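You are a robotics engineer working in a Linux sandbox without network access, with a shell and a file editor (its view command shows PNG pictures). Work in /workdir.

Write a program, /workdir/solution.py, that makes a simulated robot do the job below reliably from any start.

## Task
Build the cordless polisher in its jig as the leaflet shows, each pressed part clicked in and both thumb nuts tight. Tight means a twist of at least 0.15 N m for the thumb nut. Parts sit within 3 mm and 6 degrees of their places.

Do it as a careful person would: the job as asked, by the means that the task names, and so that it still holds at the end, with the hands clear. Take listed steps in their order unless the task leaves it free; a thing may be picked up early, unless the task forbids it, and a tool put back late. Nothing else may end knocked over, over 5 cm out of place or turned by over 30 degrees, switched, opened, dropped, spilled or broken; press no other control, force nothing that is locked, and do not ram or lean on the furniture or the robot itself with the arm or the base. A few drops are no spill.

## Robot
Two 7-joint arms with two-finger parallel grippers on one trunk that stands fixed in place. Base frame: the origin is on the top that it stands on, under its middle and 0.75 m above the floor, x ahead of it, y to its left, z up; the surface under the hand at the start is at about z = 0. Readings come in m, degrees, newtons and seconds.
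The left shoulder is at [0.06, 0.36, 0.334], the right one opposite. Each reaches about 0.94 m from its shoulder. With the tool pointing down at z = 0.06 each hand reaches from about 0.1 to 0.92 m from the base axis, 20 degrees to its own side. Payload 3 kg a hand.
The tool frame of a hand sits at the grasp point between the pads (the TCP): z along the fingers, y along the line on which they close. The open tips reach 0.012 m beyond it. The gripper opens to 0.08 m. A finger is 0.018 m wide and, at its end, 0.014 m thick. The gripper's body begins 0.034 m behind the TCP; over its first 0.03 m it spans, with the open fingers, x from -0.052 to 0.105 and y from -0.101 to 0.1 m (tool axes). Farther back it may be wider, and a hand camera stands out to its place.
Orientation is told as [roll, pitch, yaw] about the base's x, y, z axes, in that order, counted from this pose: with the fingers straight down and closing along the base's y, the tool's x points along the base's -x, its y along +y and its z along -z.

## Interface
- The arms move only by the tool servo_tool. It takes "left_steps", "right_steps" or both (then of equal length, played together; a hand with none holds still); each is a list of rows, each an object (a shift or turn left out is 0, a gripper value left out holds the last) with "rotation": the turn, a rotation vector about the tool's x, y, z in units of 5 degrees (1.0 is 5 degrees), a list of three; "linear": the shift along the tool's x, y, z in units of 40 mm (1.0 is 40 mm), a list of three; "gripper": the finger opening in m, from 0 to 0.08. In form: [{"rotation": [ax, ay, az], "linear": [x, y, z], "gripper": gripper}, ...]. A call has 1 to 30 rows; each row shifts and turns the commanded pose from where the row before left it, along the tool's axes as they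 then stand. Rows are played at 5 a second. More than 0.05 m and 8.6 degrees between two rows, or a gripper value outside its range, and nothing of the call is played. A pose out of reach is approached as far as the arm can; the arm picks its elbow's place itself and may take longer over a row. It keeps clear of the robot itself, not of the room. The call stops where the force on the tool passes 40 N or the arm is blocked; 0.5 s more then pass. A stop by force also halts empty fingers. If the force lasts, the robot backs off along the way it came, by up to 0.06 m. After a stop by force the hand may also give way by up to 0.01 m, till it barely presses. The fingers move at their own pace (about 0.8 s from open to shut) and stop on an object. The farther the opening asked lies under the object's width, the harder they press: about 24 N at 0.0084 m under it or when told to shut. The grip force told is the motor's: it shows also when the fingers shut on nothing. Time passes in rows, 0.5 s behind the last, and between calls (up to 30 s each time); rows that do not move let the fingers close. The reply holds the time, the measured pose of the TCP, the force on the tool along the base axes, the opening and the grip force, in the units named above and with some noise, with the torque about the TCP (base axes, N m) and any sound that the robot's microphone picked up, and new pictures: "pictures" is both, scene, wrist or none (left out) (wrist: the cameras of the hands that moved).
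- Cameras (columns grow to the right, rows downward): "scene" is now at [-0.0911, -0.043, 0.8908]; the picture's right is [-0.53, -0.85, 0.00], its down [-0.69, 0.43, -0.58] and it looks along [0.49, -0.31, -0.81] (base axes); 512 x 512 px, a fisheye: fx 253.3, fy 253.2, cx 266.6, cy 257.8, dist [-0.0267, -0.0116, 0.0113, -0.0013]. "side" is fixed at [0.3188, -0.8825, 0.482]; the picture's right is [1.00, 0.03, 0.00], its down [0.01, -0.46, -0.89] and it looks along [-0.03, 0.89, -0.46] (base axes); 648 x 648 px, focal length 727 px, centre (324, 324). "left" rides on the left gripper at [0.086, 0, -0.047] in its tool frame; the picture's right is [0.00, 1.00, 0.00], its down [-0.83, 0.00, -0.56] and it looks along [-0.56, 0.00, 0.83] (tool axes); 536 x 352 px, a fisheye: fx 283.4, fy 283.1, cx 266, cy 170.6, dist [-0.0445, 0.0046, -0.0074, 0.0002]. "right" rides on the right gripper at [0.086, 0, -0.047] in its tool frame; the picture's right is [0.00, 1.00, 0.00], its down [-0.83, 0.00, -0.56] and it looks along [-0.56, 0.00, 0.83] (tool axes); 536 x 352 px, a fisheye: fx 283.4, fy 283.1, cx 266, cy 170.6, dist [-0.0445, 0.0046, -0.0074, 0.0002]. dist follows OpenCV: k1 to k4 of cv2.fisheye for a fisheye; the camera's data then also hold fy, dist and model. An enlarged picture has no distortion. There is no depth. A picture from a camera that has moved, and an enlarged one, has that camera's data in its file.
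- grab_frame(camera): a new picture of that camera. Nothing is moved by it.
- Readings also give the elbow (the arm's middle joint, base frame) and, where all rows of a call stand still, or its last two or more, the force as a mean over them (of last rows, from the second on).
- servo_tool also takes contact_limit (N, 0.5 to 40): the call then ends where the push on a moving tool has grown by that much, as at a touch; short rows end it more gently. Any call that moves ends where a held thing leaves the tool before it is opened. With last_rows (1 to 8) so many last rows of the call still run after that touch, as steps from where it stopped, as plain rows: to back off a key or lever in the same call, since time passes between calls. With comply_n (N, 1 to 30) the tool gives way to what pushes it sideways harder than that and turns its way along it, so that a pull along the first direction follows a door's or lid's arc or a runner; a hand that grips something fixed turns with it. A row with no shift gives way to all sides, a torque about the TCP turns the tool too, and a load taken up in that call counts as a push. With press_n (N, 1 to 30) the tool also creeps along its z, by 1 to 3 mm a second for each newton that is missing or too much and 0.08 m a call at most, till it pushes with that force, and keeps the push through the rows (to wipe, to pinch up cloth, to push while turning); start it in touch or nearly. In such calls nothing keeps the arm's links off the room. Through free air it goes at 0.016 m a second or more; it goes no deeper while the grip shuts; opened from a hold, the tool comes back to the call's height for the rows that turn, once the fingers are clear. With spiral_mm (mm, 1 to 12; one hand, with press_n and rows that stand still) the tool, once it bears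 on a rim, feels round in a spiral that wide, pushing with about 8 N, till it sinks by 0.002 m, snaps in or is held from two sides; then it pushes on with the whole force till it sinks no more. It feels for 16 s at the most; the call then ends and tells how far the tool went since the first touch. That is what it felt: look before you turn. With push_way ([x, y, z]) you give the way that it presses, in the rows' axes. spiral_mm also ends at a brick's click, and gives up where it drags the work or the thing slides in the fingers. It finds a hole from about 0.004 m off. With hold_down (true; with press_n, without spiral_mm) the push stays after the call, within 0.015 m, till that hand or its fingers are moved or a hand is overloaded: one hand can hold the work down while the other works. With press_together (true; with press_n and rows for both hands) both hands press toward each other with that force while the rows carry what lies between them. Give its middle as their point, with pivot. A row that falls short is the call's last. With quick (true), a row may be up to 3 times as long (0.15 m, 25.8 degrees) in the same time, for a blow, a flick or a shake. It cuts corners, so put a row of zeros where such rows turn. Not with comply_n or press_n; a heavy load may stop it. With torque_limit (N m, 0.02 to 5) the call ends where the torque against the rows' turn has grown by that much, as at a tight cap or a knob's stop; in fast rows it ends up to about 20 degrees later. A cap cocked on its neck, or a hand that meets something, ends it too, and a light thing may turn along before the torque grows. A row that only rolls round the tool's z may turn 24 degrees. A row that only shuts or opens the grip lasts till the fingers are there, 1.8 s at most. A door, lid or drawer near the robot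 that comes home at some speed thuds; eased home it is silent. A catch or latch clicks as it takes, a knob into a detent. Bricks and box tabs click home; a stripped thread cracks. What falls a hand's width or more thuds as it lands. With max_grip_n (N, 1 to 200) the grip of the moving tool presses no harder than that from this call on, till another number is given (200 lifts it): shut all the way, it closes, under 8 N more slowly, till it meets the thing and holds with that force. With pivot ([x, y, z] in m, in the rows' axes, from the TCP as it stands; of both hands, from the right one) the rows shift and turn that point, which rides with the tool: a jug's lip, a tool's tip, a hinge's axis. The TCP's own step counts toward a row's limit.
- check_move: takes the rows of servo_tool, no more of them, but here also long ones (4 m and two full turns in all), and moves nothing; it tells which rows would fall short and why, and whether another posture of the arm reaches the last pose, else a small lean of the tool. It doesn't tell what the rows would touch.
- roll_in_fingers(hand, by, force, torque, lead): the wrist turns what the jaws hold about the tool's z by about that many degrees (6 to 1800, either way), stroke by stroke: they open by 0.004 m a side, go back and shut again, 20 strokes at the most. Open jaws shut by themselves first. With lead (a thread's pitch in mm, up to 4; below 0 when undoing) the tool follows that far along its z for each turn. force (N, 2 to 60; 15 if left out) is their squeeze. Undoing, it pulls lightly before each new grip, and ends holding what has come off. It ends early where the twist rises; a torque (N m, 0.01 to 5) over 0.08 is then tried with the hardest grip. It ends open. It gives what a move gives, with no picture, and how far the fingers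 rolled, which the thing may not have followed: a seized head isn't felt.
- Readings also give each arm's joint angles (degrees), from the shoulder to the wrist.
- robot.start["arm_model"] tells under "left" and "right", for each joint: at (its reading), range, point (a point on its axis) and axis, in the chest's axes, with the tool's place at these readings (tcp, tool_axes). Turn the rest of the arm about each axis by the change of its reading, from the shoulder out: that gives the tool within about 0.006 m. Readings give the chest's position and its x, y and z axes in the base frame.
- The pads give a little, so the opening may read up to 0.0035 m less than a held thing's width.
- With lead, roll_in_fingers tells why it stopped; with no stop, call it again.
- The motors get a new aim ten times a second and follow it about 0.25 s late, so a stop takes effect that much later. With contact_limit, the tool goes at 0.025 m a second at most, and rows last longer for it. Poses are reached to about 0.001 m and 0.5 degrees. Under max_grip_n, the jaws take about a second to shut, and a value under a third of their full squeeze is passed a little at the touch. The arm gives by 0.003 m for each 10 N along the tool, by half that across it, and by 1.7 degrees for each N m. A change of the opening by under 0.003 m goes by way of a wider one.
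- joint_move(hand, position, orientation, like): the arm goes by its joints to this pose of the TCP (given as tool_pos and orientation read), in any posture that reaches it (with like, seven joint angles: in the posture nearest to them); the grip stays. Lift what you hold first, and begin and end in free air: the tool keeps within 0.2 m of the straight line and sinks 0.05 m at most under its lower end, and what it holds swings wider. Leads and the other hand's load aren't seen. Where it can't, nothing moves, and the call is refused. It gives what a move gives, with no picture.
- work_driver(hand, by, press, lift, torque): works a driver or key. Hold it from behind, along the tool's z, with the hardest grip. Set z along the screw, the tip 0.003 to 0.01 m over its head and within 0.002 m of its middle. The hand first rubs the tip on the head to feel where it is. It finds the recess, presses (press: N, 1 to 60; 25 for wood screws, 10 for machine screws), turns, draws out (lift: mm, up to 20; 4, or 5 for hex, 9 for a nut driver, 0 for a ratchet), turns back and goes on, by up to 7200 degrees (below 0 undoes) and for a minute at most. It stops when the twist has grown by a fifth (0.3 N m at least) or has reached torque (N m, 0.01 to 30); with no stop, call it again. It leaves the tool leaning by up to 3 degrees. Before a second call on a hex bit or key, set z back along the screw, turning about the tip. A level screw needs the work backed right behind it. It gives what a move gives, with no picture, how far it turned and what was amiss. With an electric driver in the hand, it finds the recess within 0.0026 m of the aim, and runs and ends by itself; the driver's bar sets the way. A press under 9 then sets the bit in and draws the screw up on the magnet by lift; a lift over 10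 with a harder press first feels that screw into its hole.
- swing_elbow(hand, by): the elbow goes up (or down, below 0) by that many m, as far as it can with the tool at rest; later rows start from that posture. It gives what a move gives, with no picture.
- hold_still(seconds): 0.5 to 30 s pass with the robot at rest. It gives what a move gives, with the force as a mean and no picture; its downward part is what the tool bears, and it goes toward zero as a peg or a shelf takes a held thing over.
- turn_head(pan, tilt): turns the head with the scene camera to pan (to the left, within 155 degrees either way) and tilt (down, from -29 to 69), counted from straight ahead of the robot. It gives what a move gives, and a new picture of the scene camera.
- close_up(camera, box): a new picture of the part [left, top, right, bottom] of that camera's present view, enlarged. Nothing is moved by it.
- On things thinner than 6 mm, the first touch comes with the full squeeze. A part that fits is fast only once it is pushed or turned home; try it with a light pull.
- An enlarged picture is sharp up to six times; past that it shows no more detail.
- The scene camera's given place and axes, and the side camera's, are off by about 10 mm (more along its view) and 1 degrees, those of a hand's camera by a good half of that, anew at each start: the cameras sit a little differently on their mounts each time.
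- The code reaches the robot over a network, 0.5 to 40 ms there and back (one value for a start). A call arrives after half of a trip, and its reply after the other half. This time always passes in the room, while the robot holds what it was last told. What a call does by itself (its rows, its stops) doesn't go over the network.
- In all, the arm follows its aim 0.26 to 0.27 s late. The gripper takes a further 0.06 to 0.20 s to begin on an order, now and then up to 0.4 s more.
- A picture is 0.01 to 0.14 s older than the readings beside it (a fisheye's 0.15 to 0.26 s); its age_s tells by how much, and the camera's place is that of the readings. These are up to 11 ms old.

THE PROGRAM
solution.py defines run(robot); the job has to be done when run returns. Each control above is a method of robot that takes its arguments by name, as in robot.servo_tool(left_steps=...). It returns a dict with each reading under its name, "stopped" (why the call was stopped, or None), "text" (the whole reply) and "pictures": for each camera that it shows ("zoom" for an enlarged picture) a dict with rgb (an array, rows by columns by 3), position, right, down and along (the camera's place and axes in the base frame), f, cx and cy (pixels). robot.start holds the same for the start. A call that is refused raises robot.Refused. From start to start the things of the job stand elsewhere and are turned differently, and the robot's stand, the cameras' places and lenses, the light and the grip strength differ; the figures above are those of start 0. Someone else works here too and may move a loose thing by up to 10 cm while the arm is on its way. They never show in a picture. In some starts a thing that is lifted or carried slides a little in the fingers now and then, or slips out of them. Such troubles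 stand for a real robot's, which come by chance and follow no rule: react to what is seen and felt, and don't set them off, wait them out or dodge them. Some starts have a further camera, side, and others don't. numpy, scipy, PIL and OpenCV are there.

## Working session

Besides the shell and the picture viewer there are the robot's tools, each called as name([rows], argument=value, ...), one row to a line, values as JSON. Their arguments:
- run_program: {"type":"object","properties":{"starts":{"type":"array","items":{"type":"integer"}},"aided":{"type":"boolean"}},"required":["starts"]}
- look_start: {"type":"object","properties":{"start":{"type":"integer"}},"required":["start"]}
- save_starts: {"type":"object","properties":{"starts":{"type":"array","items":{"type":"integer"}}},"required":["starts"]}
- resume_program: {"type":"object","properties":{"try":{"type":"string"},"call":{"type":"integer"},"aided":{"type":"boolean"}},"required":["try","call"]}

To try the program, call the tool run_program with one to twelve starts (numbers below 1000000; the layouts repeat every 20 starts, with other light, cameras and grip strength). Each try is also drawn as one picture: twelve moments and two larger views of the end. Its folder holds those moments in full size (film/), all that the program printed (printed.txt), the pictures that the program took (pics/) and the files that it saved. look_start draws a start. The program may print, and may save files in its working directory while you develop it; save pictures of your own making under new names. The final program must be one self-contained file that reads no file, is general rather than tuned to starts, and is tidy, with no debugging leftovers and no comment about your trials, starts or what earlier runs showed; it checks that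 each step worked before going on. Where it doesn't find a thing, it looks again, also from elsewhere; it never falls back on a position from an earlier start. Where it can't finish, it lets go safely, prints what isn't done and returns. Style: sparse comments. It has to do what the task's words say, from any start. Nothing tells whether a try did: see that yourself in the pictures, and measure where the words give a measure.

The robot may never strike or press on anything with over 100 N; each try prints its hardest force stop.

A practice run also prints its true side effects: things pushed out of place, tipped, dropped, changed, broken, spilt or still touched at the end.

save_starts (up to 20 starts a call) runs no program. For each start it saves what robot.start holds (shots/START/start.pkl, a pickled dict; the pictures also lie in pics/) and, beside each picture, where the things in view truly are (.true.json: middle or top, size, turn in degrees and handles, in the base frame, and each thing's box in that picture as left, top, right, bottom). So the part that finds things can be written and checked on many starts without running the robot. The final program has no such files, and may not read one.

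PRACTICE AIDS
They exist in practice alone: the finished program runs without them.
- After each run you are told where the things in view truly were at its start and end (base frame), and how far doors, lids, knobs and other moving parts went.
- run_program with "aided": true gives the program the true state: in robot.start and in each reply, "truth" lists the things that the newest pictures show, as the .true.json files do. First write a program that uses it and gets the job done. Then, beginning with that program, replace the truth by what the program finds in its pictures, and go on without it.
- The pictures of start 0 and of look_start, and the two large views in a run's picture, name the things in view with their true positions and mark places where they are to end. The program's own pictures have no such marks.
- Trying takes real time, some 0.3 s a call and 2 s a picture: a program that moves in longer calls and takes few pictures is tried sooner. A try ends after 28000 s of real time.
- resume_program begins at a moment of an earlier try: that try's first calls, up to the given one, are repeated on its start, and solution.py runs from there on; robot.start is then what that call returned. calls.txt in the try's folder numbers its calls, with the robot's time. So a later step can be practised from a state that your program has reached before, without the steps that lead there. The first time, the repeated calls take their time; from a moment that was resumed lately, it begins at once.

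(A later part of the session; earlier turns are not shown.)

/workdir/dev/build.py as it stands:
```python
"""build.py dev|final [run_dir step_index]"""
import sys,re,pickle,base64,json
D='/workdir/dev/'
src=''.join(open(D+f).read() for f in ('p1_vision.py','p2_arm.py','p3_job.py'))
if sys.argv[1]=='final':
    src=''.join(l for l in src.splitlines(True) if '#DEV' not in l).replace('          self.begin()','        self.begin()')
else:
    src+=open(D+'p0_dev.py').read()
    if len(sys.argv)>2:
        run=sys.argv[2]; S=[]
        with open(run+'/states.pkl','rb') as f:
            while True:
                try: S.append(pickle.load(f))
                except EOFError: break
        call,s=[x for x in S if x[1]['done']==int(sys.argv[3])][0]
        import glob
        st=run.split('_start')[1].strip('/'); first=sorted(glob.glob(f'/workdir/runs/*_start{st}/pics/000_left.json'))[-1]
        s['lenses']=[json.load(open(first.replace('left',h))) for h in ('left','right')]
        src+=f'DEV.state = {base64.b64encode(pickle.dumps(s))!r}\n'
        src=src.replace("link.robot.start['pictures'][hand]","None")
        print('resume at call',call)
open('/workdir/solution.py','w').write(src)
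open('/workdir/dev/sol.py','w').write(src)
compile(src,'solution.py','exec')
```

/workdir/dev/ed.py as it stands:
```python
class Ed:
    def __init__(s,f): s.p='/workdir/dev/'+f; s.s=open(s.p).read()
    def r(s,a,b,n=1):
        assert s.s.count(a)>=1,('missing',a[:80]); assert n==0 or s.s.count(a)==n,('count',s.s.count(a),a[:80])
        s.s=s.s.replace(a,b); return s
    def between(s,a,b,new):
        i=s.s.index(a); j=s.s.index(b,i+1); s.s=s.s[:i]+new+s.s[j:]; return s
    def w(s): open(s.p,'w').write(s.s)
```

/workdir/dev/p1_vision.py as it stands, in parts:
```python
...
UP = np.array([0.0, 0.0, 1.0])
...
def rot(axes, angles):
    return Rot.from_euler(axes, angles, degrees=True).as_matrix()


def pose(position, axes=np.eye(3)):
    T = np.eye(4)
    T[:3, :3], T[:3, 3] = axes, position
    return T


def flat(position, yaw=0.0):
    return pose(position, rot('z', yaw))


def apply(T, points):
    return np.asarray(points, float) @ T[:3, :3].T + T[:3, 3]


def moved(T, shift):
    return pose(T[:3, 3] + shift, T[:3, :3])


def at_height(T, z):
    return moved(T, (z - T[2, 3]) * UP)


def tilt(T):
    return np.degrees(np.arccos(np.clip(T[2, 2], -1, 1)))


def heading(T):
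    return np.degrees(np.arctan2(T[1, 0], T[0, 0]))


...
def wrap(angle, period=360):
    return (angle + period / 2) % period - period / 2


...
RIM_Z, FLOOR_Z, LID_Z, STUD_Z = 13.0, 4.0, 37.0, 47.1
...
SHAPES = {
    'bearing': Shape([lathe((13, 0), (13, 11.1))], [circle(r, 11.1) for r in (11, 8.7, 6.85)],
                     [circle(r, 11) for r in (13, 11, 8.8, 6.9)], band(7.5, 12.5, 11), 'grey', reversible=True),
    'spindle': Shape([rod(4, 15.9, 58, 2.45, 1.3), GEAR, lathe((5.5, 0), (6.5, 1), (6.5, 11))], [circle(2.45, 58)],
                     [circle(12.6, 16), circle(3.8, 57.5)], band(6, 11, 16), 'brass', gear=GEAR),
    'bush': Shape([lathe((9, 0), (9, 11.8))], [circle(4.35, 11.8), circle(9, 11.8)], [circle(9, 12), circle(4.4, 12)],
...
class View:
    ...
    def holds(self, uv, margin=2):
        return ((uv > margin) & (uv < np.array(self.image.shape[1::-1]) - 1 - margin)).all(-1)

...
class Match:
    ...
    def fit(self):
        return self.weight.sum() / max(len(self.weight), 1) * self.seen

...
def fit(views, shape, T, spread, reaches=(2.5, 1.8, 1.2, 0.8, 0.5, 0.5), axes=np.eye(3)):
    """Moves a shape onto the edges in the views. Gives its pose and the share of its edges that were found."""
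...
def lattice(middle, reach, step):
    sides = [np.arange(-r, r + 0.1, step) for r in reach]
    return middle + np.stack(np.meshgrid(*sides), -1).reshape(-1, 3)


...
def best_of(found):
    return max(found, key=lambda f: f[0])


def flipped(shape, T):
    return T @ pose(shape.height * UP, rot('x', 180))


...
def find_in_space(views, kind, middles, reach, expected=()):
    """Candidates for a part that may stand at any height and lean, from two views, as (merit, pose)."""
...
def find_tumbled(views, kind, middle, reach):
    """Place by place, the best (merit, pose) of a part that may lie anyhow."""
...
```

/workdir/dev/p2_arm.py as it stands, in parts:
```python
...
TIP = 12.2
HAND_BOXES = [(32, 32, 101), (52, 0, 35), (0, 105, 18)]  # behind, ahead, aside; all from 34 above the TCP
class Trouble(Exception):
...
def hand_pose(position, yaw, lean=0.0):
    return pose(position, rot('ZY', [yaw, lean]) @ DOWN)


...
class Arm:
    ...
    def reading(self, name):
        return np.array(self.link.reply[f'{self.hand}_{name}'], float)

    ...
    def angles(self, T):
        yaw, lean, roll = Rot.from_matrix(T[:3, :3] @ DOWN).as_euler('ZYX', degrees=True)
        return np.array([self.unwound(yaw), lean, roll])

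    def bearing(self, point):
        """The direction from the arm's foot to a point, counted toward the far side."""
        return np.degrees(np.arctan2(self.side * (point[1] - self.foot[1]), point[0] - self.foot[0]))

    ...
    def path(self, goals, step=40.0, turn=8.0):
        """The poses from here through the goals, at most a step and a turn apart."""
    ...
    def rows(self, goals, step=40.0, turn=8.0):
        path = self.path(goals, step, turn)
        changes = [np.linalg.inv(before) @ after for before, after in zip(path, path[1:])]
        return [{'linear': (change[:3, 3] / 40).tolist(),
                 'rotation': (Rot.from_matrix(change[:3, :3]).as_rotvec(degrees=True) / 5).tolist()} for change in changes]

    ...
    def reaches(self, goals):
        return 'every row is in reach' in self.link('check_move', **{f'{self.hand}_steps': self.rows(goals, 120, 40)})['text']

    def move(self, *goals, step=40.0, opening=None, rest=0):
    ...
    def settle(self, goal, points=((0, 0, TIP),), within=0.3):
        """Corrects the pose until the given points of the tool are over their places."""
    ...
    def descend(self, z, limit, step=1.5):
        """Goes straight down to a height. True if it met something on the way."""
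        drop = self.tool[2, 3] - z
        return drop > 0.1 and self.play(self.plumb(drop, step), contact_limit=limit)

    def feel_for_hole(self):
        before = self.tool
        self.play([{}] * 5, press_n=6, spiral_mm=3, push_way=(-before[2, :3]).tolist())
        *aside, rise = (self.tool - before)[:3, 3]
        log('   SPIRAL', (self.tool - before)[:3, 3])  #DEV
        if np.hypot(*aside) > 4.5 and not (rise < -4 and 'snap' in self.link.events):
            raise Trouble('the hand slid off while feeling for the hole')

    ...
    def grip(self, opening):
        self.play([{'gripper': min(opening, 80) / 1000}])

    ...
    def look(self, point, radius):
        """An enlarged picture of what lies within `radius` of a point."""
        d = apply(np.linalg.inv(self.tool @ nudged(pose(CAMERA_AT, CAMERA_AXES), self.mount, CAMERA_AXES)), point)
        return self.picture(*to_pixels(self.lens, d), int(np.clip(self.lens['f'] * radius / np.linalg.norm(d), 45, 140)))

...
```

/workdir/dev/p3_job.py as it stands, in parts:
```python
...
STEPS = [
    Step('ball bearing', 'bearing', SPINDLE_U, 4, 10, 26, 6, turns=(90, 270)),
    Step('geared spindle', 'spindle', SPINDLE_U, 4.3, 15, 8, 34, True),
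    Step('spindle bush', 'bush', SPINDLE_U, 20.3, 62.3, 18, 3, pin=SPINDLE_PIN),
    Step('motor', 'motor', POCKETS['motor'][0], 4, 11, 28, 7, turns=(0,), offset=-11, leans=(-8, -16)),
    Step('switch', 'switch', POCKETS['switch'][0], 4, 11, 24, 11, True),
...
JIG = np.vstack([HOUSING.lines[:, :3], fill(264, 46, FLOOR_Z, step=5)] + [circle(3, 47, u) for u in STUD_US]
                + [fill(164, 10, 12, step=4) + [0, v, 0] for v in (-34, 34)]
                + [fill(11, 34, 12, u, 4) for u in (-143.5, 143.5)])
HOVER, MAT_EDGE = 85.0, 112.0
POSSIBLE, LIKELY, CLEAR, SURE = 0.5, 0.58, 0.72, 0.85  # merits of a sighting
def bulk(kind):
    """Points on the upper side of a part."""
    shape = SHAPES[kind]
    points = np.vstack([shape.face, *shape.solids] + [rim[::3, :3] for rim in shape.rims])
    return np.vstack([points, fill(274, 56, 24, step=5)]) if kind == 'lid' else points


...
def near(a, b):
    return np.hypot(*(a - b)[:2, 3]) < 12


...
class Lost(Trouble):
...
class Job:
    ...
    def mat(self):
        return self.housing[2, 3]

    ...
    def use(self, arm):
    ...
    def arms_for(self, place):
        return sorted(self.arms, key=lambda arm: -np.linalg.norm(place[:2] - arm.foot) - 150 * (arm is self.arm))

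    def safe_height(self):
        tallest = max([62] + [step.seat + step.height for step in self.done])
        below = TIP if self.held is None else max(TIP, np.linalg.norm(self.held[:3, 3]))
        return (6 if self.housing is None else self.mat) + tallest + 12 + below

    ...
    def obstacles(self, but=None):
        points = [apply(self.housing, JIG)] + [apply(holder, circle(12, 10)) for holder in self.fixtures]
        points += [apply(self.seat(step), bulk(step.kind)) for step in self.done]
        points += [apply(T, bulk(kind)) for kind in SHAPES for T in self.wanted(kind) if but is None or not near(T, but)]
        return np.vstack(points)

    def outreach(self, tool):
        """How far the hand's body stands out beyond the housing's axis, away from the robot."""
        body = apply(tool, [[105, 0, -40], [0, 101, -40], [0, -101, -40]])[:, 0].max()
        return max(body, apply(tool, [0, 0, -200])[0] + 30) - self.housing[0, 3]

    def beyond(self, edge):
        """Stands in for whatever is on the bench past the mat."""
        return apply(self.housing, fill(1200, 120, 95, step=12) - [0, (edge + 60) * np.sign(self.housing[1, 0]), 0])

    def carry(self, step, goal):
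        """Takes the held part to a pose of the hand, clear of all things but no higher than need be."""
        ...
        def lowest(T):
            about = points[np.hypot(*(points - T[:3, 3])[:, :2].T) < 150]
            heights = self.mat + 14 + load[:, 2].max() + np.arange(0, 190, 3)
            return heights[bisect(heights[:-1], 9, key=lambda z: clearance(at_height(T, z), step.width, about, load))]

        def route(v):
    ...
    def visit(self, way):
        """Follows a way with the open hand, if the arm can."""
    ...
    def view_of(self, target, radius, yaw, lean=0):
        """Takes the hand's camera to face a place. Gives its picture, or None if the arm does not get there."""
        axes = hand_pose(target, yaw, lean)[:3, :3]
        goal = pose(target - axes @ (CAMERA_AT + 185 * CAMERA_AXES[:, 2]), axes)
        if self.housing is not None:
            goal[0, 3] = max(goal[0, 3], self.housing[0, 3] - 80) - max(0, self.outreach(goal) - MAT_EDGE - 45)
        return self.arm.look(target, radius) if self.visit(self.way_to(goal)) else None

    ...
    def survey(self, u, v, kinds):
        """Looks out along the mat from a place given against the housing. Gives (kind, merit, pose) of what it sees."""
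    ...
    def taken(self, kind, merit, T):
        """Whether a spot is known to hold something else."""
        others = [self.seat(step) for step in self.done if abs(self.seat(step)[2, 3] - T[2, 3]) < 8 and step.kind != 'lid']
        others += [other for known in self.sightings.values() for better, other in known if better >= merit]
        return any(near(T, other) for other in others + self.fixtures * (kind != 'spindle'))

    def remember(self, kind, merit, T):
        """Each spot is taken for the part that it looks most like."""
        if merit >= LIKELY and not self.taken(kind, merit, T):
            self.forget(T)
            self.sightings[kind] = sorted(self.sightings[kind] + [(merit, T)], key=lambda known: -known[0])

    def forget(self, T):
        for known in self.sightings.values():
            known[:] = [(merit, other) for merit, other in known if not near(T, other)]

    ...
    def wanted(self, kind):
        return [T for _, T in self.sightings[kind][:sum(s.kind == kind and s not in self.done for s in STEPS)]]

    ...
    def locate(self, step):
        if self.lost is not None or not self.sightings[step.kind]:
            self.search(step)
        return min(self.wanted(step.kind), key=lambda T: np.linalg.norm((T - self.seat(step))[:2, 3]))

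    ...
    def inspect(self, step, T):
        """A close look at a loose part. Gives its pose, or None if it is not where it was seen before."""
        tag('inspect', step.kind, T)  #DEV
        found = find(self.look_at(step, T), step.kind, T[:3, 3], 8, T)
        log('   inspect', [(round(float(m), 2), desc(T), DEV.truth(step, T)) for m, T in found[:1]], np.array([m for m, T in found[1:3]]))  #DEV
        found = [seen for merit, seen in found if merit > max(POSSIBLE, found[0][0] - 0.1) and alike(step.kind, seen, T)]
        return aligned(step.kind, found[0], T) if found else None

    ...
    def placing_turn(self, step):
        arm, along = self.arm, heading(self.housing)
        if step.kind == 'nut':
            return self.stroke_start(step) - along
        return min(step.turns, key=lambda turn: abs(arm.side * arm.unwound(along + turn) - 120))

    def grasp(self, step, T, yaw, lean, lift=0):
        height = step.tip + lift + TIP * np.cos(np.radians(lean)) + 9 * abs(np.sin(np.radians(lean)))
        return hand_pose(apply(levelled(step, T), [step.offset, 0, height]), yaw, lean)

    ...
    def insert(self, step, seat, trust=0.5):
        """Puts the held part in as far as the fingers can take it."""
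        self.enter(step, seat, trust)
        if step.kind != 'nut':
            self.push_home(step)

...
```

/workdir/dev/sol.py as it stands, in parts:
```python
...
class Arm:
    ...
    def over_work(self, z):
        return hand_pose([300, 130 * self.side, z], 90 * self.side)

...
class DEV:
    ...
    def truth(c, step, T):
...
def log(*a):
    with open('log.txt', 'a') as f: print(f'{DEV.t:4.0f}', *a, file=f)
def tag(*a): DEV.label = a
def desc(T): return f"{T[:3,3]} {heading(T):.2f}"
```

```bash
cd /workdir/dev; cat > /tmp/e.py <<'E'
import sys; sys.path.insert(0,'/workdir/dev')
from ed import Ed
e=Ed('p1_vision.py')
e.r("from itertools import permutations, product","from itertools import islice, permutations, product")
e.r('''def nudged(T''','''def spacing(points, place):
    """Distances as seen from above."""
    return np.hypot(*(points - place)[..., :2].T)


def nudged(T''')
e.w()

e=Ed('p2_arm.py')
e.r("HAND_BOXES = [(32, 32, 101), (52, 0, 35), (0, 105, 18)]  # behind, ahead, aside; all from 34 above the TCP",
"HAND_BOXES = [(32, 32, 101, 34), (52, 0, 35, 34), (0, 105, 18, 34), (125, 125, 125, 165)]  # behind, ahead, aside, above")
e.r('''def clearance(tool''','''def hang(tool, points=None):
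    """How far the hand, or points that it holds, reach down under the TCP."""
    if points is None:
        points = [[x, 0, -above] for behind, ahead, _, above in HAND_BOXES + [(9, 9, 0, -TIP)] for x in (-behind, ahead)]
    return float(-(points @ tool[2, :3]).min())


def around(tool, points):
    return points[spacing(points, tool[:3, 3]) < 135 + 200 * np.hypot(*tool[:2, 2])]


def clearance(tool''')
e.r("boxes = [(b, a, -w, w, -34) for b, a, w in HAND_BOXES]","boxes = [(b, a, -w, w, -above) for b, a, w, above in HAND_BOXES]")
e.r('''class Link:''','''def room_for(tool, opening, points, load=None):
    """The clearance of a hand that comes straight down, however it leans."""
    heights = (0, 12, 24, 36) if tool[2, 2] > -0.95 else (0,)
    return min(clearance(moved(tool, z * UP), opening, points, load) for z in heights)


class Link:''')
e.r('''    def outward(self''','''    def twist(self, tool):
        return self.side * self.angles(tool)[0] - self.bearing(tool[:3, 3])

    def outward(self''')
e.r('''        return 'every row is in reach' in self.link('check_move', **{f'{self.hand}_steps': self.rows(goals, 120, 40)})['text']
''','''        rows = self.rows(goals, 120, 40)
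        if len(rows) > 30:
            return self.reaches(goals[::-2][::-1])
        return 'every row is in reach' in self.link('check_move', **{f'{self.hand}_steps': rows})['text']
''')
e.w()

e=Ed('p3_job.py')
e.r('''def levelled(step''','''def tumbled(kind, T):
    return kind != 'lid' and tilt(T) > 30


def askew(kind, pitch):
    """How far from upright a part is when it is pitched by this angle."""
    return abs(wrap(pitch, 180 if SHAPES[kind].reversible else 360))


def levelled(step''')
e.between('''    def safe_height(self)''','''    def obstacles(self''','''    def safe_height(self, *goals):
        tallest = max([62] + [step.seat + step.height for step in self.done])
        below = [hang(T) for T in (self.arm.tool, *goals)] + ([] if self.held is None else [np.linalg.norm(self.held[:3, 3])])
        return (6 if self.housing is None else self.mat) + tallest + 12 + max(below)

    def way_to(self, goal):
        z, here = self.safe_height(goal), self.arm.tool
        way = [at_height(here, z)] * int(here[2, 3] < z - 3) + [at_height(goal, z)] * int(goal[2, 3] < z - 3)
        return way + [goal]

''')
e.between('''        def lowest(T):''','''        def route(v)''','''        def lowest(T):
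            about, heights = around(T, points), self.mat + 14 + max(hang(T), hang(T, load)) + np.arange(0, 190, 3)
            return heights[bisect(heights[:-1], 9, key=lambda z: room_for(at_height(T, z), arm.gap + 1, about, load))]

''')
e.r('''        direct = route(None)
        lanes = [] if step.kind == 'lid' else [route(v) for v in range(-80, 81, 20)]
        way = next(way for way in sorted(lanes + [direct], key=exposure) if way is direct or arm.reaches(way[1::2] + [goal]))
''','''
        def passable(way):
            return all(arm.reaches([moved(T, [-6, 0, 0]) for T in way[first:-1:2]] + [goal]) for first in (2, 3))
        direct = route(None)
        lanes = [] if step.kind == 'lid' or self.setbacks > 1 else [route(v) for v in range(-80, 81, 20)]
        way = next(way for way in sorted(lanes + [direct], key=exposure) if way is direct or passable(way))
''')
e.r('''        return self.arm.look(target, radius) if self.visit(self.way_to(goal)) else None
''','''        inward = np.r_[self.arm.foot - target[:2], 0] / np.linalg.norm(self.arm.foot - target[:2])
        if any(self.visit(self.way_to(moved(goal, pull * inward))) for pull in (0, 45, 90)):
            return self.arm.look(target, radius)
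''')
e.between('''    def hunt(self''','''    def locate(self''','''    def afloat(self, kind, T):
        """Whether nothing is known to bear a part in this pose."""
        body, points = apply(T, bulk(kind)), self.obstacles(T)
        under = points[spacing(points, body.mean(0)) < spacing(body, body.mean(0)).max() + 3]
        return not self.mat - 9 < body[:, 2].min() < under[:, 2].max(initial=self.mat) + 3

    def views_of(self, target, radius):
        arm = self.arm
        for twist, lean in ((10, 0), (100, 0), (55, 0), (-40, -20), (40, -20), (0, -35), (145, 0)):
            view = self.view_of(target, radius, arm.side * (arm.bearing(target) + twist), lean)
            if view:
                yield view

    def hunt(self, step, place, reach):
        """Looks at a place from several sides for a part that may lie anyhow. Gives the best (merit, pose)."""
        self.use(self.arms_for(place)[0])
        kind, seat, shape, levels = step.kind, self.seat(step), SHAPES[step.kind], [0]
        if spacing(apply(self.housing, JIG), place).min() < reach:
            levels += [RIM_Z] + [LID_Z] * (step.seat >= RIM_Z)
        target = np.r_[place[:2], self.mat + 10 + np.mean(levels)]
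        tag('hunt', step.kind, target)  #DEV
        stations = self.views_of(target, reach + 15 + 60 * (kind == 'lid'))
        views = list(islice(stations, 2))
        if len(views) < 2:
            return 0.0, seat
        built = [self.seat(other) for other in self.done if other.u != step.u and other.kind != 'lid']

        def rated(found):
            merit, T = found
            doubtful = any(near(T, other) for other in built) or self.afloat(kind, T)
            if merit > 0.45: log('     cand', round(merit, 2), desc(T), 'tilt %.1f' % tilt(T), 'doubt' * int(doubtful), 'taken' * self.taken(kind, merit, T))  #DEV
            return 0.0 if self.taken(kind, merit, T) else merit - 0.25 * doubtful, T
        expected = [moved(seat, rise * UP) for rise in np.arange(0, step.entry - step.seat + 2, 2)]
        found = find_in_space(views, kind, [np.r_[place[:2], self.mat + z] for z in levels], reach, expected)
        merit, T = best_of([(0.0, seat), *map(rated, found)])
        if merit < SURE and kind != 'lid':
            views += islice(stations, 1)
            log('     tumbled search')  #DEV
            for other in map(rated, find_tumbled(views, kind, target + 15 * UP, reach)):
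                if other[0] > merit + 0.03:
                    merit, T = other
                if other[0] > CLEAR:
                    break
        log('   hunt', place[:2].round(), reach, round(merit, 2), desc(T), 'tilt %.1f' % tilt(T), DEV.truth(step, T))  #DEV
        if abs(T[2, 3] - self.mat) < 1.5 and tilt(T) < 8:
            T = flat(np.r_[T[:2, 3], self.mat], heading(T))
            T, _ = fit(views, shape, T, [2, 2, 0, 0, 0, 2 * bool(shape.period)])
        return merit, T if tilt(T) > 4 else flat(T[:3, 3], heading(T))

    def leads(self, step, place):
        """Places worth a close look, with their reach: where a part was last, what surveys show, the whole mat."""
        yield place, 55
        patches = [apply(self.housing, [u, v, 0]) for u in range(-400, 401, 100) for v in (-100, 0, 100)]
        tried, stations = [], list(product(self.arms, (-30, 70, 180, 300, 400), (0, 75, -50)))
        stations += [(None, patch, 0) for patch in patches]

        def remoteness(station):
            arm, u, v = station
            if arm is None:
                return np.linalg.norm(u - place) + 100
            middle = apply(arm.outward(self.housing), [u + 50, 2 * v * arm.side, 0])
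            return np.linalg.norm(middle - place) + 100 * (arm is not self.arm)
        while stations:
            arm, u, v = stations.pop(min(range(len(stations)), key=lambda i: remoteness(stations[i])))
            if arm is None:
                yield u, 55
                continue
            self.use(arm)
            for kind, merit, T in self.survey(u, v * arm.side, [step.kind])[:2]:
                if merit > 0.45 and not self.taken(kind, merit, T) and not any(near(T, other) for other in tried):
                    tried.append(T)
                    yield T[:3, 3], 20

    def search(self, step):
        last, self.lost = self.seat(step)[:3, 3] if self.lost is None else self.lost, None
        best = 0.0, None
        for place, reach in self.leads(step, last):
            found = self.hunt(step, place, reach)
            if 0.4 < found[0] < CLEAR and reach > 20:
                found = best_of([found, self.hunt(step, apply(found[1], step.height / 2 * UP), 20)])
            best = best_of([best, found])
            if best[0] > CLEAR:
                break
        if best[0] < POSSIBLE:
            raise Lost(f'the {step.name} was not found')
        self.remember(step.kind, 1.0, best[1])

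''')
e.between('''    def plan(self''','''    # -------------------------------------------------------- putting in''','''    def upright_grasps(self, step, T):
        """Ways to take a part that stands or leans, as (cost, hand's pose, width, whether the hold is a poor one)."""
        shape = SHAPES[step.kind]
        yaws = heading(T) + self.placing_turn(step) + np.arange(0, 360, shape.period) if shape.period else np.arange(0, 360, 15)
        lifts = [0] + [lift for lift in (2, 4, 6) if step.tip + lift < min(step.height, shape.face[0, 2]) - 2.4]
        for yaw, lean, lift in product(yaws, step.leans, lifts):
            tool = self.grasp(step, T, yaw, lean, lift)
            cant = abs(tool[:3, 1] @ T[:3, 2])
            yield abs(lean) / 4 + 25 * cant + (lift and 10 + lift), tool, step.width + 12 * cant, lift or tilt(T) > 4

    def tumbled_grasps(self, step, T):
        """Ways to take a tumbled part so that leaning the hand turns it up again."""
        shape = SHAPES[step.kind]
        core, body = shape.solids[0], apply(T, np.vstack(shape.solids))
        waist = apply(T, (core.min(0) + core.max(0)) / 2)
        top = body[:, 2].max() if shape.period else waist[2] + abs(T[2, 2]) * np.ptp(core[:, 2]) / 2
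        floor = np.clip(body[:, 2].min(), self.mat - 6, self.mat)
        for yaw in range(0, 360, 5):
            forward, side = rot('z', yaw).T[:2]
            across = abs(side @ T[:3, :3])
            cant = np.sqrt(max(0, 1 - across[:2].max() ** 2)) if shape.period else across[2]
            extent = (apply(T, core) if step.kind == 'spindle' else body) @ side
            if cant > 0.4 or np.ptp(extent) > 72:
                continue
            middle = waist + side * ((extent.max() + extent.min()) / 2 - waist @ side)
            pitch = np.degrees(np.arctan2(T[:3, 2] @ forward, T[2, 2]))
            for lean, lift in product((-25, -20, -10, 0, 15, 30, 40), (0, 3, 6, 12)):
                tool = hand_pose(middle, yaw, lean)
                tool[2, 3] = max(waist[2] + 3, floor + 1.5 + hang(tool)) + lift
                tips = apply(tool, [[-9, 0, TIP], [9, 0, TIP]])[:, 2].min()
                if tips < top - 3.5 and apply(np.linalg.inv(tool), body)[:, 2].min() > -30:
                    left = askew(step.kind, pitch + np.arange(-20, 61) - lean).min()
                    yield max(left, 5) / 3 + abs(lean) / 12 + 25 * cant + lift / 2, tool, np.ptp(extent), True

    def plan(self, step, T):
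        """The best grasp that is free and in reach, as (hand's pose, opening, whether the hold is a poor one), or None."""
        arm, points, options = self.arm, self.obstacles(T), []
        grasps = self.tumbled_grasps if tumbled(step.kind, T) else self.upright_grasps
        for (cost, tool, width, poor), spare in product(grasps(step, T), (14, 8)):
            twist = arm.twist(tool)
            room = room_for(tool, width + spare, around(tool, points)) if -105 < twist < 195 else 0
            if room > 0.8:
                cost += max(0, 7 - room) + abs(twist - 50) / 50 + (14 - spare) / 3 + max(0, self.outreach(tool) - MAT_EDGE) / 20
                options.append((cost, tool, width + spare, poor))
        tried, barely = set(), None
        for _, tool, opening, poor in sorted(options, key=lambda option: option[0]):
            way, stance = self.way_to(moved(tool, HOVER * UP)) + [tool], tuple(np.round(arm.angles(tool) / [14, 4, 90]))
            if stance not in tried and arm.reaches(way):
                log('   plan', arm.angles(tool)[:2], tool[:3, 3], poor, round(opening, 1), 'tried', len(tried), 'room %.1f' % room_for(tool, opening, points))  #DEV
                if arm.reaches(way + [moved(tool, shift) for shift in ([-3, 3, -1.5], [-3, -3, -1.5])]):
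                    return tool, opening, poor
                barely = barely or (tool, opening, poor)
            tried.add(stance)
        return barely

    def approach(self, step):
        """Brings the open fingers over the part. Gives the part's pose, the grasp and whether that is a poor one."""
        for first in (True, False):
            T = self.locate(step)
            self.lost = T[:3, 3]
            for arm in self.arms_for(T[:3, 3]):
                self.use(arm)
                choice = self.plan(step, T)
                if choice:
                    break
            self.forget(T)
            if not choice:
                raise Lost(f'no way was found to take the {step.name}')
            tool, opening, poor = choice
            arm.move(*self.way_to(moved(tool, HOVER * UP)), opening=opening, rest=2)
            seen = T if tilt(T) > 4 else self.inspect(step, T)
            if seen is not None or not first:
                break
        seen = T if seen is None else seen
        tool = seen @ np.linalg.inv(T) @ tool
        above = moved(tool, (min(step.height - step.tip, 14) + 4) * UP)
        if tilt(T) > 4:
            above = at_height(tool, apply(T, bulk(step.kind))[:, 2].max() + hang(tool) + 5)
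        arm.move(above, step=25)
        arm.settle(above, within=0.6)
        return seen, tool, poor

    def pick(self, step):
        T, tool, poor = self.approach(step)
        arm = self.arm
        if arm.descend(tool[2, 3], 5, 4) and arm.tool[2, 3] > tool[2, 3] + 2:
            raise Trouble(f'the fingers met something on their way to the {step.name}')
        arm.grip(0)
        self.link.events -= {'left the tool', 'snap'}
        log('   grip', (arm.tool - tool)[:3, 3], 'gap %.1f' % arm.gap, arm.reading('gripper_force'))  #DEV
        if tumbled(step.kind, T) and arm.gap > 4:
            self.held = np.linalg.inv(arm.tool) @ T
            raise Trouble(f'the {step.name} has to be turned up')
        if not arm.holds(step.width):
            raise Trouble(f'the fingers did not close on the {step.name}')
        upright = flat(levelled(step, T)[:3, 3], arm.angles(arm.tool)[0] - self.placing_turn(step))
        self.held, self.lost = np.linalg.inv(arm.tool) @ upright, None
        self.held[1, 3] = 0
        if not self.setbacks:
            self.homes[step.kind].insert(0, T)
            self.fixtures += [T] * (step.kind == 'spindle')
        if poor and self.setbacks < 7:
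            raise Trouble(f'the {step.name} has to be set down and taken afresh')

    def home_for(self, step):
        """The hand's pose that puts the held part on a place which it or another part has left."""
        points, radius = self.obstacles(), min(np.hypot(*bulk(step.kind)[:, :2].T).max(), 30)
        for home in sum(self.homes.values(), self.homes[step.kind]):
            free = spacing(points, home[:3, 3]).min() > radius + 2 or step.kind == 'spindle'
            choice = free and self.plan(step, home)
            if choice:
                return moved(choice[0], home[:3, 3] - (choice[0] @ self.held)[:3, 3])

    def righting_pose(self, step):
        """The hand's pose that puts a tumbled part on a free spot of the mat, as upright as the hand can lean it."""
        arm, load = self.arm, apply(self.held, bulk(step.kind))
        points = np.vstack([self.obstacles(), self.beyond(MAT_EDGE)])
        low, high = np.sort([T[:3, 3] for T in sum(self.homes.values(), [])], 0)[[1, -2]]
        radius = np.linalg.norm(load - load.mean(0), axis=1).max()
        spots = [(spot, spacing(points, spot).min() - radius) for spot in lattice((low + high) / 2, (high - low) / 2 * [1, 1, 0], 16)]
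        leans = []
        for lean in range(-30, 71, 5):
            tool = hand_pose([0, 0, 0], 0, lean)
            drop = max(0, hang(tool) + 1.5 - hang(tool, load))
            if drop < 9:
                left = askew(step.kind, tilt(tool @ self.held))
                leans.append((max(left, 15) / 3 + drop / 2 + abs(lean) / 30, lean, self.mat + hang(tool, load) + drop))
        options = [(cost + np.linalg.norm(spot - arm.tool[:3, 3]) / 100 + max(0, 30 - space) / 8
                    + abs(twist - (170 if lean > 10 else 50)) / 60, spot, z, arm.side * (arm.bearing(spot) + twist), lean)
                   for (cost, lean, z), (spot, space), twist in product(sorted(leans)[:5], spots, range(-90, 191, 20)) if space > 8]
        refused = set()
        for _, spot, z, yaw, lean in sorted(options, key=lambda option: option[0]):
            goal, stance = hand_pose(np.r_[spot[:2], z], yaw, lean), (*np.round(spot[:2] / 60), round(yaw / 30), lean // 15)
            if stance not in refused and room_for(goal, arm.gap + 12, around(goal, points), load) > 3:
                if arm.reaches(self.way_to(goal) + [moved(goal, [-5, 0, -3])]):
                    log('   righting', goal[:3, 3], arm.angles(goal)[:2], 'left %.0f' % tilt(goal @ self.held), 'refused', len(refused))  #DEV
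                    return goal
                refused.add(stance)

    def set_down(self, step):
        arm = self.arm
        righting = tumbled(step.kind, arm.tool @ self.held)
        goal = self.righting_pose(step) if righting else self.home_for(step)
        if goal is not None:
            self.carry(step, moved(goal, 20 * UP))
            arm.settle(moved(goal, 20 * UP), within=0.3 + righting)
            arm.descend(max(goal[2, 3] - 8, self.mat + hang(goal) + 1), 4, 3)
            log('   set down', (arm.tool - goal)[:3, 3], arm.reading('force'))  #DEV
            if step.kind == 'spindle' and not righting and arm.tool[2, 3] > goal[2, 3] + 4:
                arm.feel_for_hole()

''')
e.r('''        shift = (held - self.held)[:3, 3] * [1, 0, 1]
        if self.setbacks < 2 and step.kind != 'spindle' and (support < 0.45 or tilt(held @ np.linalg.inv(self.held)) > 4):
            raise Trouble(f'the {step.name} has turned in the fingers')
        if support > 0.45 and np.linalg.norm(shift) > 1:
''','''        shift, pitch = (held - self.held)[:3, 3] * [1, 0, 1], tilt(held @ np.linalg.inv(self.held))
        if support > 0.75 and 2 < pitch < 9 and step.kind not in ('nut', 'lid') and not step.offset:
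            self.held = pose(self.held[:3, 3] + shift, held[:3, :3])
        elif self.setbacks < 2 and step.kind != 'spindle' and (support < 0.45 or pitch > 4):
            raise Trouble(f'the {step.name} has turned in the fingers')
        elif support > 0.45 and np.linalg.norm(shift) > 1:
''')
e.r('''                    self.setbacks += 4 if isinstance(trouble, Lost) else 1
                    if self.setbacks > 7:''','''                    self.setbacks += 5 if isinstance(trouble, Lost) else 1
                    if self.setbacks > 9:''')
e.r("if np.hypot(*(a - b)[:2, 3]) < 12","XX",0) if False else None
e.w()
E
python /tmp/e.py; python build.py dev; cat /tmp/fp1.txt /tmp/fp2.txt
```

```text
(no output)
```

```bash
sleep 420; cat /tmp/fp1.txt /tmp/fp2.txt
```

```text
motor in 35 pad [269.  62.  77.] [(0.16, [286, 94, 34], 79, 'low', -4), (0.13, [320, 48, 77], 83, 'low', 47)] 75s
motor in 2 battery [335.  43.  22.] [(0.13, [320, 9, 13], 52, 'low', -16), (0.13, [320, 8, 14], 52, 'low', -16)] 74s
motor in 50 ring [273. 238.  12.] [(0.18, [274, 240, 0], 64, 'low', -35), (0.17, [271, 244, 7], 68, 'low', -28)] 68s
motor in 62 switch [272.  23.  34.] [(0.19, [278, 14, 31], 83, 'low', 0), (0.15, [279, 30, 16], 85, 'low', -16)] 72s
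motor in 32 pad [ 252. -199.   23.] [(0.19, [258, -143, 45], 39, 'low', 18), (0.18, [254, -148, 33], 58, 'low', 0)] 78s
bearing in 16 motor [273.  38.  24.] [(0.42, [304, 41, 10], 89, 'low', -9), (0.39, [267, 49, 14], 77, 'low', -6)] 18s
bearing in 53 ring [237. 118.  21.] [(0.6, [274, 110, 20], 63, 'low', -1), (0.49, [267, 142, 37], 62, 'low', 17)] 17s
bearing in 26 nut [ 229. -168.   12.] [(0.3, [178, -169, 0], 48, 'low', -19), (0.3, [178, -180, 0], 48, 'low', -19)] 15s
bearing in 27 nut [ 202. -141.   15.] [(0.53, [242, -102, 18], 77, 'low', -2), (0.51, [242, -100, 16], 68, 'low', -4)] 16s
bearing in 19 motor [269. 147.  20.] [(0.55, [268, 137, 46], 62, 'low', 26), (0.49, [278, 138, 25], 68, 'low', 5)] 16s
bearing in 17 motor [279. 157.  20.] [(0.89, [300, 139, 12], 0, 'low', 0), (0.89, [300, 139, 12], 1, 'low', 0)] 16s
bearing in 64 wheel [219.   1.  14.] [(0.39, [235, -2, 45], 77, 'low', 25), (0.39, [247, 37, 37], 59, 'low', 17)] 16s
speed in 18 motor [270.  39.  25.] [(0.0, [272, 42, 23], 155, 'low', -4), (0.0, [271, 42, 20], 154, 'low', -6)] 71s
speed in 6 bush [275. 171.  14.] [(0.93, [307, 215, 28], 0, 'low', 1), (0.63, [307, 213, 30], 5, 'low', 1)] 69s
speed in 50 ring [273. 238.  12.] [(0.0, [265, 243, 13], 105, 'low', -10), (0.0, [233, 279, 7], 143, 'low', -17)] 65s
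speed in 15 lid [ 289. -154.   37.] [(0.0, [342, -142, 5], 60, 'low', -28), (0.0, [342, -148, 5], 58, 'low', -28)] 61s
speed in 26 nut [ 229. -168.   12.] [(0.0, [199, -161, 0], 140, 'low', -24), (0.0, [235, -146, 42], 45, 'low', 11)] 69s
button in 3 bush [268.  96.  23.] [(0.5, [256, 49, 12], 52, 'low', -4), (0.43, [256, 85, 11], 68, 'low', -5)] 23s
button in 15 lid [ 289. -154.   37.] [(0.17, [230, -115, 30], 47, 'low', 14), (0.04, [234, -110, 43], 93, 'low', 29)] 20s
button in 38 pad [ 253. -100.   46.] [(0.78, [266, -76, 25], 120, 'low', 9), (0.68, [267, -69, 36], 73, 'low', 20)] 23s
button in 46 plate [ 228. -133.   23.] [(0.69, [265, -85, 34], 77, 'low', 18), (0.63, [265, -77, 22], 28, 'low', 7)] 20s
button in 58 spindle [215. 140.  16.] [(0.08, [256, 97, 20], 117, 'low', 4), (0.07, [252, 95, 15], 117, 'low', -1)] 21s
button in 51 ring [263. 142.  12.] [(0.0, [297, 117, 40], 78, 'low', 24), (0.0, [283, 112, 14], 86, 'low', -1)] 20s
button in 63 switch [320. 120.  18.] [(0.42, [296, 76, 11], 66, 'low', -5), (0.37, [275, 127, 31], 129, 'low', 16)] 21s
```

```bash
grep -l "quick_begin" /tmp/*.py; cat /tmp/x.py | tail -60; sleep 200; cat /tmp/fp1.txt /tmp/fp2.txt | tail -n +13 | grep -v "^speed\|^button"
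```

```text
/tmp/drop.py
/tmp/x.py
def play(self, rows, **o):
    if INJ['on'] and len(rows) > 6 and any(abs(np.array(r.get('linear', [0, 0, 0]))[:2]).max() > 0.2 for r in rows):
        INJ['on'] = INJ['armed'] = False
        k = int(INJ['rng'].integers(0, len(rows) - 1))
        rows = rows[:k] + [dict(rows[k], gripper=min(self.gap + 12, 80) / 1000)] + rows[k + 1:k + 3]
        _play(self, rows); self.link.events.add('left the tool')
        log('   DROP row', k, self.tool[:3, 3])
        raise Trouble('injected: the held thing left the tool')
    return _play(self, rows, **o)
def carry(self, step, goal):
    INJ['on'] = INJ['armed']
    try: _carry(self, step, goal)
    finally: INJ['on'] = False
Arm.play, Job.carry = play, carry
def true_of(job, step, near_to):
    th = [t for t in things() if t['name'] in step.name]
    return min(th, key=lambda t: np.linalg.norm(np.array(t['centre'][:2]) * 1000 - near_to[:2])) if th else None
def run(robot):
    job = Job(robot); quick_begin(job)
    seed = int(abs(job.housing[0, 3]) * 1e5) % 100000
    rng = INJ['rng'] = np.random.default_rng(seed)
    late = robot.start['left_tool_pos'][0] * 1e4 % 2 < 1
    log('late', late)
    for i, step in enumerate(STEPS):
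        job.setbacks = 0
        if DEV.t > 760: break
        log('==', step.name, 'call', DEV.count)
        try:
            if late and i < 8:
                if step.kind in ('motor', 'battery', 'bush'): continue
                job.build(step); continue
            for rep in range(3):
                INJ['armed'] = True
                try: job.build(step); break
                except Trouble as t:
                    log('TROUBLE', t); job.recover(step)
                    if 'injected' not in str(t): break
                place = job.lost; job.lost = None; job.setbacks = 1
                job.link('grab_frame', camera=job.arm.hand)
                t = true_of(job, step, place)
                if t is None: job.link('grab_frame', camera='scene'); t = true_of(job, step, place)
                if t is None: log('LAND', step.kind, 'unseen'); break
                c = np.array(t['centre']) * 1000
                log('LAND', step.kind, c, 'from', c[:2] - place[:2], 'h %.0f' % (place[2] - job.mat), 'yaw', t.get('yaw'), 'tilt', t.get('tilt'), t.get('size'))
                if not (150 < c[0] < 370) or c[2] < 0: break
                if t.get('tilt', 0) > 3 or rep == 2:
                    job.use(job.arms_for(c)[0]); arm = job.arm; n = 0
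                    for twist, lean in ((10, 0), (100, 0), (55, 0), (145, 0), (-40, -20), (40, -20), (0, -35)):
                        tag('data', step.kind, c, t)
                        if n < 4 and job.view_of(c, 55 + 50 * (step.kind == 'lid'), arm.side * (arm.bearing(c) + twist), lean): n += 1
                    job.fixtures.append(flat(c)); break
                job.remember(step.kind, 1.0, flat(np.r_[c[:2], c[2] - step.height / 2], t['yaw'] + 180) @ flat([-5 * (step.kind == 'motor'), 0, 0]))
        except Trouble as t:
            log('TROUBLE2', t)
            try: job.recover(step)
            except Trouble: pass
        job.lost = None
        if step not in job.done and step.kind != 'nut': job.sightings[step.kind] = []
        if step.kind == 'nut' and step not in job.done: job.sightings['nut'] = [s for s in job.sightings['nut'] if s[0] < 1]
    job.arm.rise(250)
bush in 35 pad [269.  62.  77.] [(0.31, [235, 91, 39], 58, 'low', 22), (0.28, [233, 90, 35], 58, 'low', 18)] 14s
bush in 31 pad [ 223. -234.   17.] [(0.23, [201, -201, 8], 74, 'low', -8), (0.21, [242, -261, 34], 85, 'low', 19)] 14s
bush in 65 wheel [177.  19.   8.] [(0.32, [198, 70, -1], 79, 'low', -17), (0.26, [198, 34, -1], 79, 'low', -17)] 16s
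bush in 23 nut [ 211. -121.   15.] [(0.38, [206, -125, 13], 60, 'low', -3), (0.22, [198, -152, 6], 56, 'low', -11)] 16s
bush in 11 lid [ 309. -273.   25.] [(0.35, [272, -245, 37], 47, 'low', 21), (0.34, [272, -244, 37], 47, 'low', 21)] 17s
bush in 51 ring [263. 142.  12.] [(0.42, [232, 153, 16], 49, 'low', -1), (0.42, [234, 153, 17], 41, 'low', 0)] 17s
bush in 52 ring [266. 165.  12.] [(0.91, [227, 215, 12], 0, 'low', 0), (0.91, [227, 215, 12], 0, 'low', 0)] 18s
nut in 14 lid [ 289. -176.   36.] [(0.86, [227, -210, 12], 3, 'low', -1), (0.85, [227, -210, 12], 3, 'low', -1)] 16s
nut in 36 pad [262. -56.  36.] [(0.62, [267, -11, 15], 89, 'low', -1), (0.49, [264, -25, 24], 69, 'low', 7)] 18s
nut in 52 ring [266. 165.  12.] [(0.08, [232, 152, 11], 57, 'low', -6), (0.07, [230, 156, 5], 75, 'low', -12)] 16s
nut in 1 battery [335.  77.  16.] [(0.41, [286, 72, 31], 77, 'low', 14), (0.36, [285, 78, 26], 56, 'low', 9)] 16s
nut in 10 button [265. -77.  24.] [(0.57, [265, -85, 20], 50, 'low', 3), (0.42, [274, -28, 10], 77, 'low', -7)] 15s
nut in 56 speed [275. 155.  15.] [(0.2, [257, 162, 11], 7, 'low', -3), (0.2, [257, 161, 11], 5, 'low', -2)] 16s
nut in 20 motor [263. 134.  20.] [(0.5, [279, 85, 19], 77, 'low', 2), (0.46, [275, 86, 24], 84, 'low', 8)] 15s
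wheel in 15 lid [ 289. -154.   37.] [(0.62, [228, -209, 19], 141, 'low', 5), (0.53, [227, -210, 16], 47, 'low', 1)] 18s
wheel in 62 switch [272.  23.  34.] [(0.97, [209, 60, 12], 1, 'low', 1), (0.53, [265, 74, 20], 84, 'low', 5)] 20s
wheel in 60 switch [340. 110.  14.] [(0.0, [280, 81, 16], 41, 'low', 1), (0.0, [291, 80, 31], 81, 'low', 17)] 21s
wheel in 42 plate [ 178. -123.   14.] [(0.0, [213, -156, 54], 61, 'low', 38), (0.0, [206, -136, 71], 84, 'low', 57)] 25s
wheel in 26 nut [ 229. -168.   12.] [(0.46, [229, -168, 17], 40, 'low', 2), (0.46, [228, -170, 16], 30, 'low', 1)] 24s
wheel in 8 button [204. -87.  14.] [(0.0, [203, -87, 15], 91, 'low', 1), (0.0, [203, -88, 13], 85, 'low', -2)] 22s
wheel in 44 plate [268.  50.  30.] [(0.6, [278, 86, 21], 79, 'low', 7), (0.57, [276, 88, 24], 81, 'low', 9)] 23s
ring in 36 pad [262. -56.  36.] [(0.45, [315, -58, 35], 89, 'low', 13), (0.44, [310, -33, 3], 66, 'low', -20)] 15s
ring in 20 motor [263. 134.  20.] [(0.52, [271, 111, 17], 59, 'low', -6), (0.51, [261, 135, 24], 54, 'low', 2)] 16s
ring in 21 nut [ 213. -165.   12.] [(0.36, [244, -134, 29], 78, 'low', 6), (0.35, [242, -127, 25], 78, 'low', 2)] 16s
ring in 66 wheel [267.  -9.  18.] [(0.44, [304, -43, 12], 64, 'low', -11), (0.43, [235, -62, 8], 68, 'low', -16)] 14s
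ring in 19 motor [269. 147.  20.] [(0.42, [276, 147, 22], 85, 'low', -1), (0.42, [268, 143, 33], 53, 'low', 10)] 16s
```

```bash
cd /workdir/dev; cat > /tmp/e.py <<'E'
import sys; sys.path.insert(0,'/workdir/dev')
from ed import Ed
e=Ed('p1_vision.py')
e.r('''        yield merit, flipped(shape, T) if shape.reversible and tilt(T) > 90 else T
''','''        merit *= 1.35 if kind == 'motor' else 1  # its bright can shows few edges
        yield merit, flipped(shape, T) if shape.reversible and tilt(T) > 90 else T
''')
e.w()
e=Ed('p3_job.py')
e.r('''                found = best_of([found, self.hunt(step, apply(found[1], step.height / 2 * UP), 20)])
''','''                found = self.hunt(step, apply(found[1], step.height / 2 * UP), 20)
''')
e.r('''        if best[0] < POSSIBLE:
            raise Lost''','''        if best[0] < LIKELY:
            raise Lost''')
e.w()
E
python /tmp/e.py; python build.py dev
cat > /tmp/mock.py <<'E'
import sys,os,time; os.chdir('/tmp'); sys.path.insert(0,'/workdir/dev')
import sol; from sol import *
sol.log=lambda *a: print('     ',*a)
TRUE=dict(bearing=[(307,155)],spindle=[(232,155)],bush=[(227,215)],motor=[(227,280)],ring=[(227,355)],speed=[(307,215)],switch=[(307,270)],battery=[(302,355)],wheel=[(209,60)],button=[(209,-120)],nut=[(227,-210),(227,-265)],plate=[(230,-345)],pad=[(230,-430)],lid=[(316,-327)])
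class R: start=dict(pictures=dict(left=None,right=None))
class MArm(Arm):
    tool=None; gap=20
    def reaches(self,goals): return all(330<np.hypot(*(apply(T,[0,0,-210])[:2]-self.foot))<800 for T in goals[-1:])
def mockjob(kind):
    job=Job(R); job.arms=[MArm(job.link,h) for h in ('left','right')]; job.housing=flat([272,-30,6],90)
    for k,ps in TRUE.items(): job.sightings[k]=[(.95,flat([*p,6],90)) for p in ps]
    job.homes={k:job.wanted(k) for k in SHAPES}
    step=next(s for s in STEPS if s.kind==kind); job.done=STEPS[:STEPS.index(step)]
    job.fixtures=[flat([232,155,6])]*(kind!='bearing'); job.sightings[kind].pop(0)
    return job,step
E
cat > /tmp/t_plan.py <<'E'
exec(open('/tmp/mock.py').read())
import pickle
G=pickle.load(open('/workdir/dev/drops.pkl','rb')); TR=pickle.load(open('/workdir/dev/drops_T.pkl','rb'))
for i,T in sorted(TR.items()):
    k=G[i]['kind']; sh=SHAPES[k]
    if sh.reversible and tilt(T)>90: T=flipped(sh,T)
    if not tumbled(k,T): continue
    job,step=mockjob(k); print(i,k,T[:3,3].round(),round(tilt(T)))
    for arm in job.arms_for(T[:3,3]):
        job.arm=arm; arm.tool=arm.over_work(200); t0=time.time(); ch=job.plan(step,T); t1=time.time()
        if ch:
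            arm.tool=ch[0]; arm.gap=ch[1]-12; job.held=np.linalg.inv(ch[0])@T; g=job.righting_pose(step); print('      ',arm.hand,'%.1fs %.1fs'%(t1-t0,time.time()-t1),'' if g is not None else 'NO SPOT'); break
    else: print('      NO GRASP')
E
python /tmp/t_plan.py;  cat /tmp/fp1.txt /tmp/fp2.txt | grep  "^switch\|^pla\|^spi\|^pad\|^batt"
```

```text
6 bush [274. 165.  15.] 90
         plan [ 70. -10.] [274.63 170.73  20.61] True 34.5 tried 0 room 6.6
         righting [225.   215.    22.49] [223.99  45.  ] left 142 refused 0
       right 3.4s 0.6s 
7 button [214. -93.  18.] 179
         plan [ -0. -25.] [213.53 -93.5   21.68] True 30.9 tried 0 room 7.1
         righting [ 209.   -201.     22.49] [-205.13   45.  ] left 109 refused 0
       left 44.4s 1.7s 
17 motor [287. 150.  14.] 57
         plan [-10.   0.] [278.75 156.65  35.38] True 68.3 tried 0 room 1.1
         righting [209. 231.  30.] [245.85  45.  ] left 13 refused 0
       right 9.5s 0.3s 
19 motor [260. 145.  14.] 50
         plan [165.   0.] [269.45 147.41  35.6 ] True 67.6 tried 0 room 1.3
         righting [225.   231.    31.01] [244.4  35. ] left 15 refused 0
       right 8.2s 0.3s 
20 motor [262. 124.  14.] 55
         plan [110.  30.] [262.45 133.86  22.74] True 68.5 tried 0 room 5.6
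         righting [225.   231.    21.87] [124.4 -10. ] left 16 refused 0
       right 4.8s 0.2s 
22 nut [246. -48.  21.] 54
      NO GRASP
24 nut [275.  -4.  52.] 88
         plan [-105.  -25.] [273.74  -9.86  61.23] True 33.5 tried 0 room 2.9
         righting [ 209.   -201.     22.49] [-205.13   45.  ] left 158 refused 12
       left 6.7s 1.4s 
29 nut [260. -94.  19.] 88
      NO GRASP
30 pad [ 256. -131.   36.] 42
         plan [-55.   0.] [ 251.61 -124.3    59.22] True 69.8 tried 0 room 4.0
         righting [ 257.   -249.     35.39] [-242.07   30.  ] left 12 refused 0
       left 26.4s 0.6s 
31 pad [ 223. -233.   29.] 179
         plan [-80. -25.] [ 222.75 -233.51   22.36] True 69.7 tried 0 room 6.5
         righting [ 225.   -233.     35.53] [-204.45   60.  ] left 96 refused 0
       left 29.6s 1.7s 
33 pad [ 179. -136.   27.] 170
         plan [-165.    0.] [ 180.9  -136.33   18.82] True 69.7 tried 0 room 9.8
         righting [ 209.   -217.     36.17] [-205.52   60.  ] left 110 refused 0
       left 55.4s 1.0s 
43 plate [252.  32.  69.] 155
         plan [130. -25.] [259.43  31.52  58.78] True 63.1 tried 0 room 0.9
         righting [305.   231.    32.08] [217.48  55.  ] left 83 refused 0
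       right 40.9s 2.2s 
44 plate [269.  59.  20.] 41
      NO GRASP
53 ring [242. 118.  21.] 90
         plan [-25. -25.] [236.25 118.45  24.  ] True 48.2 tried 0 room 1.0
         righting [209.   231.    22.49] [245.85  45.  ] left 29 refused 0
       right 9.7s 1.3s 
58 spindle [228. 115.  23.] 103
         plan [115.  40.] [211.28 147.1   28.63] True 23.5 tried 0 room 1.3
       right 5.2s 0.2s NO SPOT
switch in 18 motor [270.  39.  25.] [(0.39, [307, 30, 8], 82, 'low', -13), (0.38, [304, 22, 17], 85, 'low', -4)] 108s
switch in 56 speed [275. 155.  15.] [(0.72, [325, 114, 19], 94, 'low', 0), (0.7, [315, 116, 9], 174, 'low', -19)] 116s
switch in 43 plate [257.  31.  56.] [(0.35, [307, 5, 23], 83, 'low', 1), (0.29, [311, 13, 16], 51, 'low', -13)] 126s
pad in 58 spindle [215. 140.  16.] [(0.22, [215, 137, 16], 134, 'low', -16), (0.2, [228, 128, 20], 66, 'low', -14)] 35s
pad in 63 switch [320. 120.  18.] [(0.08, [285, 75, 21], 86, 'low', -13), (0.08, [284, 76, 22], 87, 'low', -12)] 30s
pad in 26 nut [ 229. -168.   12.] [(0.21, [213, -165, 20], 122, 'low', -13), (0.17, [215, -174, 16], 132, 'low', -16)] 35s
pad in 16 motor [273.  38.  24.] [(0.16, [224, 61, 9], 70, 'low', -25), (0.16, [227, 54, 11], 68, 'low', -23)] 32s
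pad in 59 switch [314.  76.  18.] [(0.01, [268, 66, 64], 77, 'low', 31), (0.01, [266, 68, 49], 102, 'low', 14)] 27s
pad in 42 plate [ 178. -123.   14.] [(0.0, [198, -147, 57], 96, 'low', 23), (0.0, [196, -138, 57], 86, 'low', 24)] 35s
pad in 12 lid [286. -42.  46.] [(0.0, [248, -40, 69], 61, 'low', 35), (0.0, [335, -60, 80], 96, 'low', 45)] 32s
battery in 15 lid [ 289. -154.   37.] [(0.0, [287, -205, 59], 38, 'low', 33), (0.0, [337, -106, 67], 78, 'low', 35)] 55s
battery in 46 plate [ 228. -133.   23.] [(0.37, [230, -139, 20], 60, 'low', -20), (0.36, [230, -143, 16], 60, 'low', -27)] 49s
```

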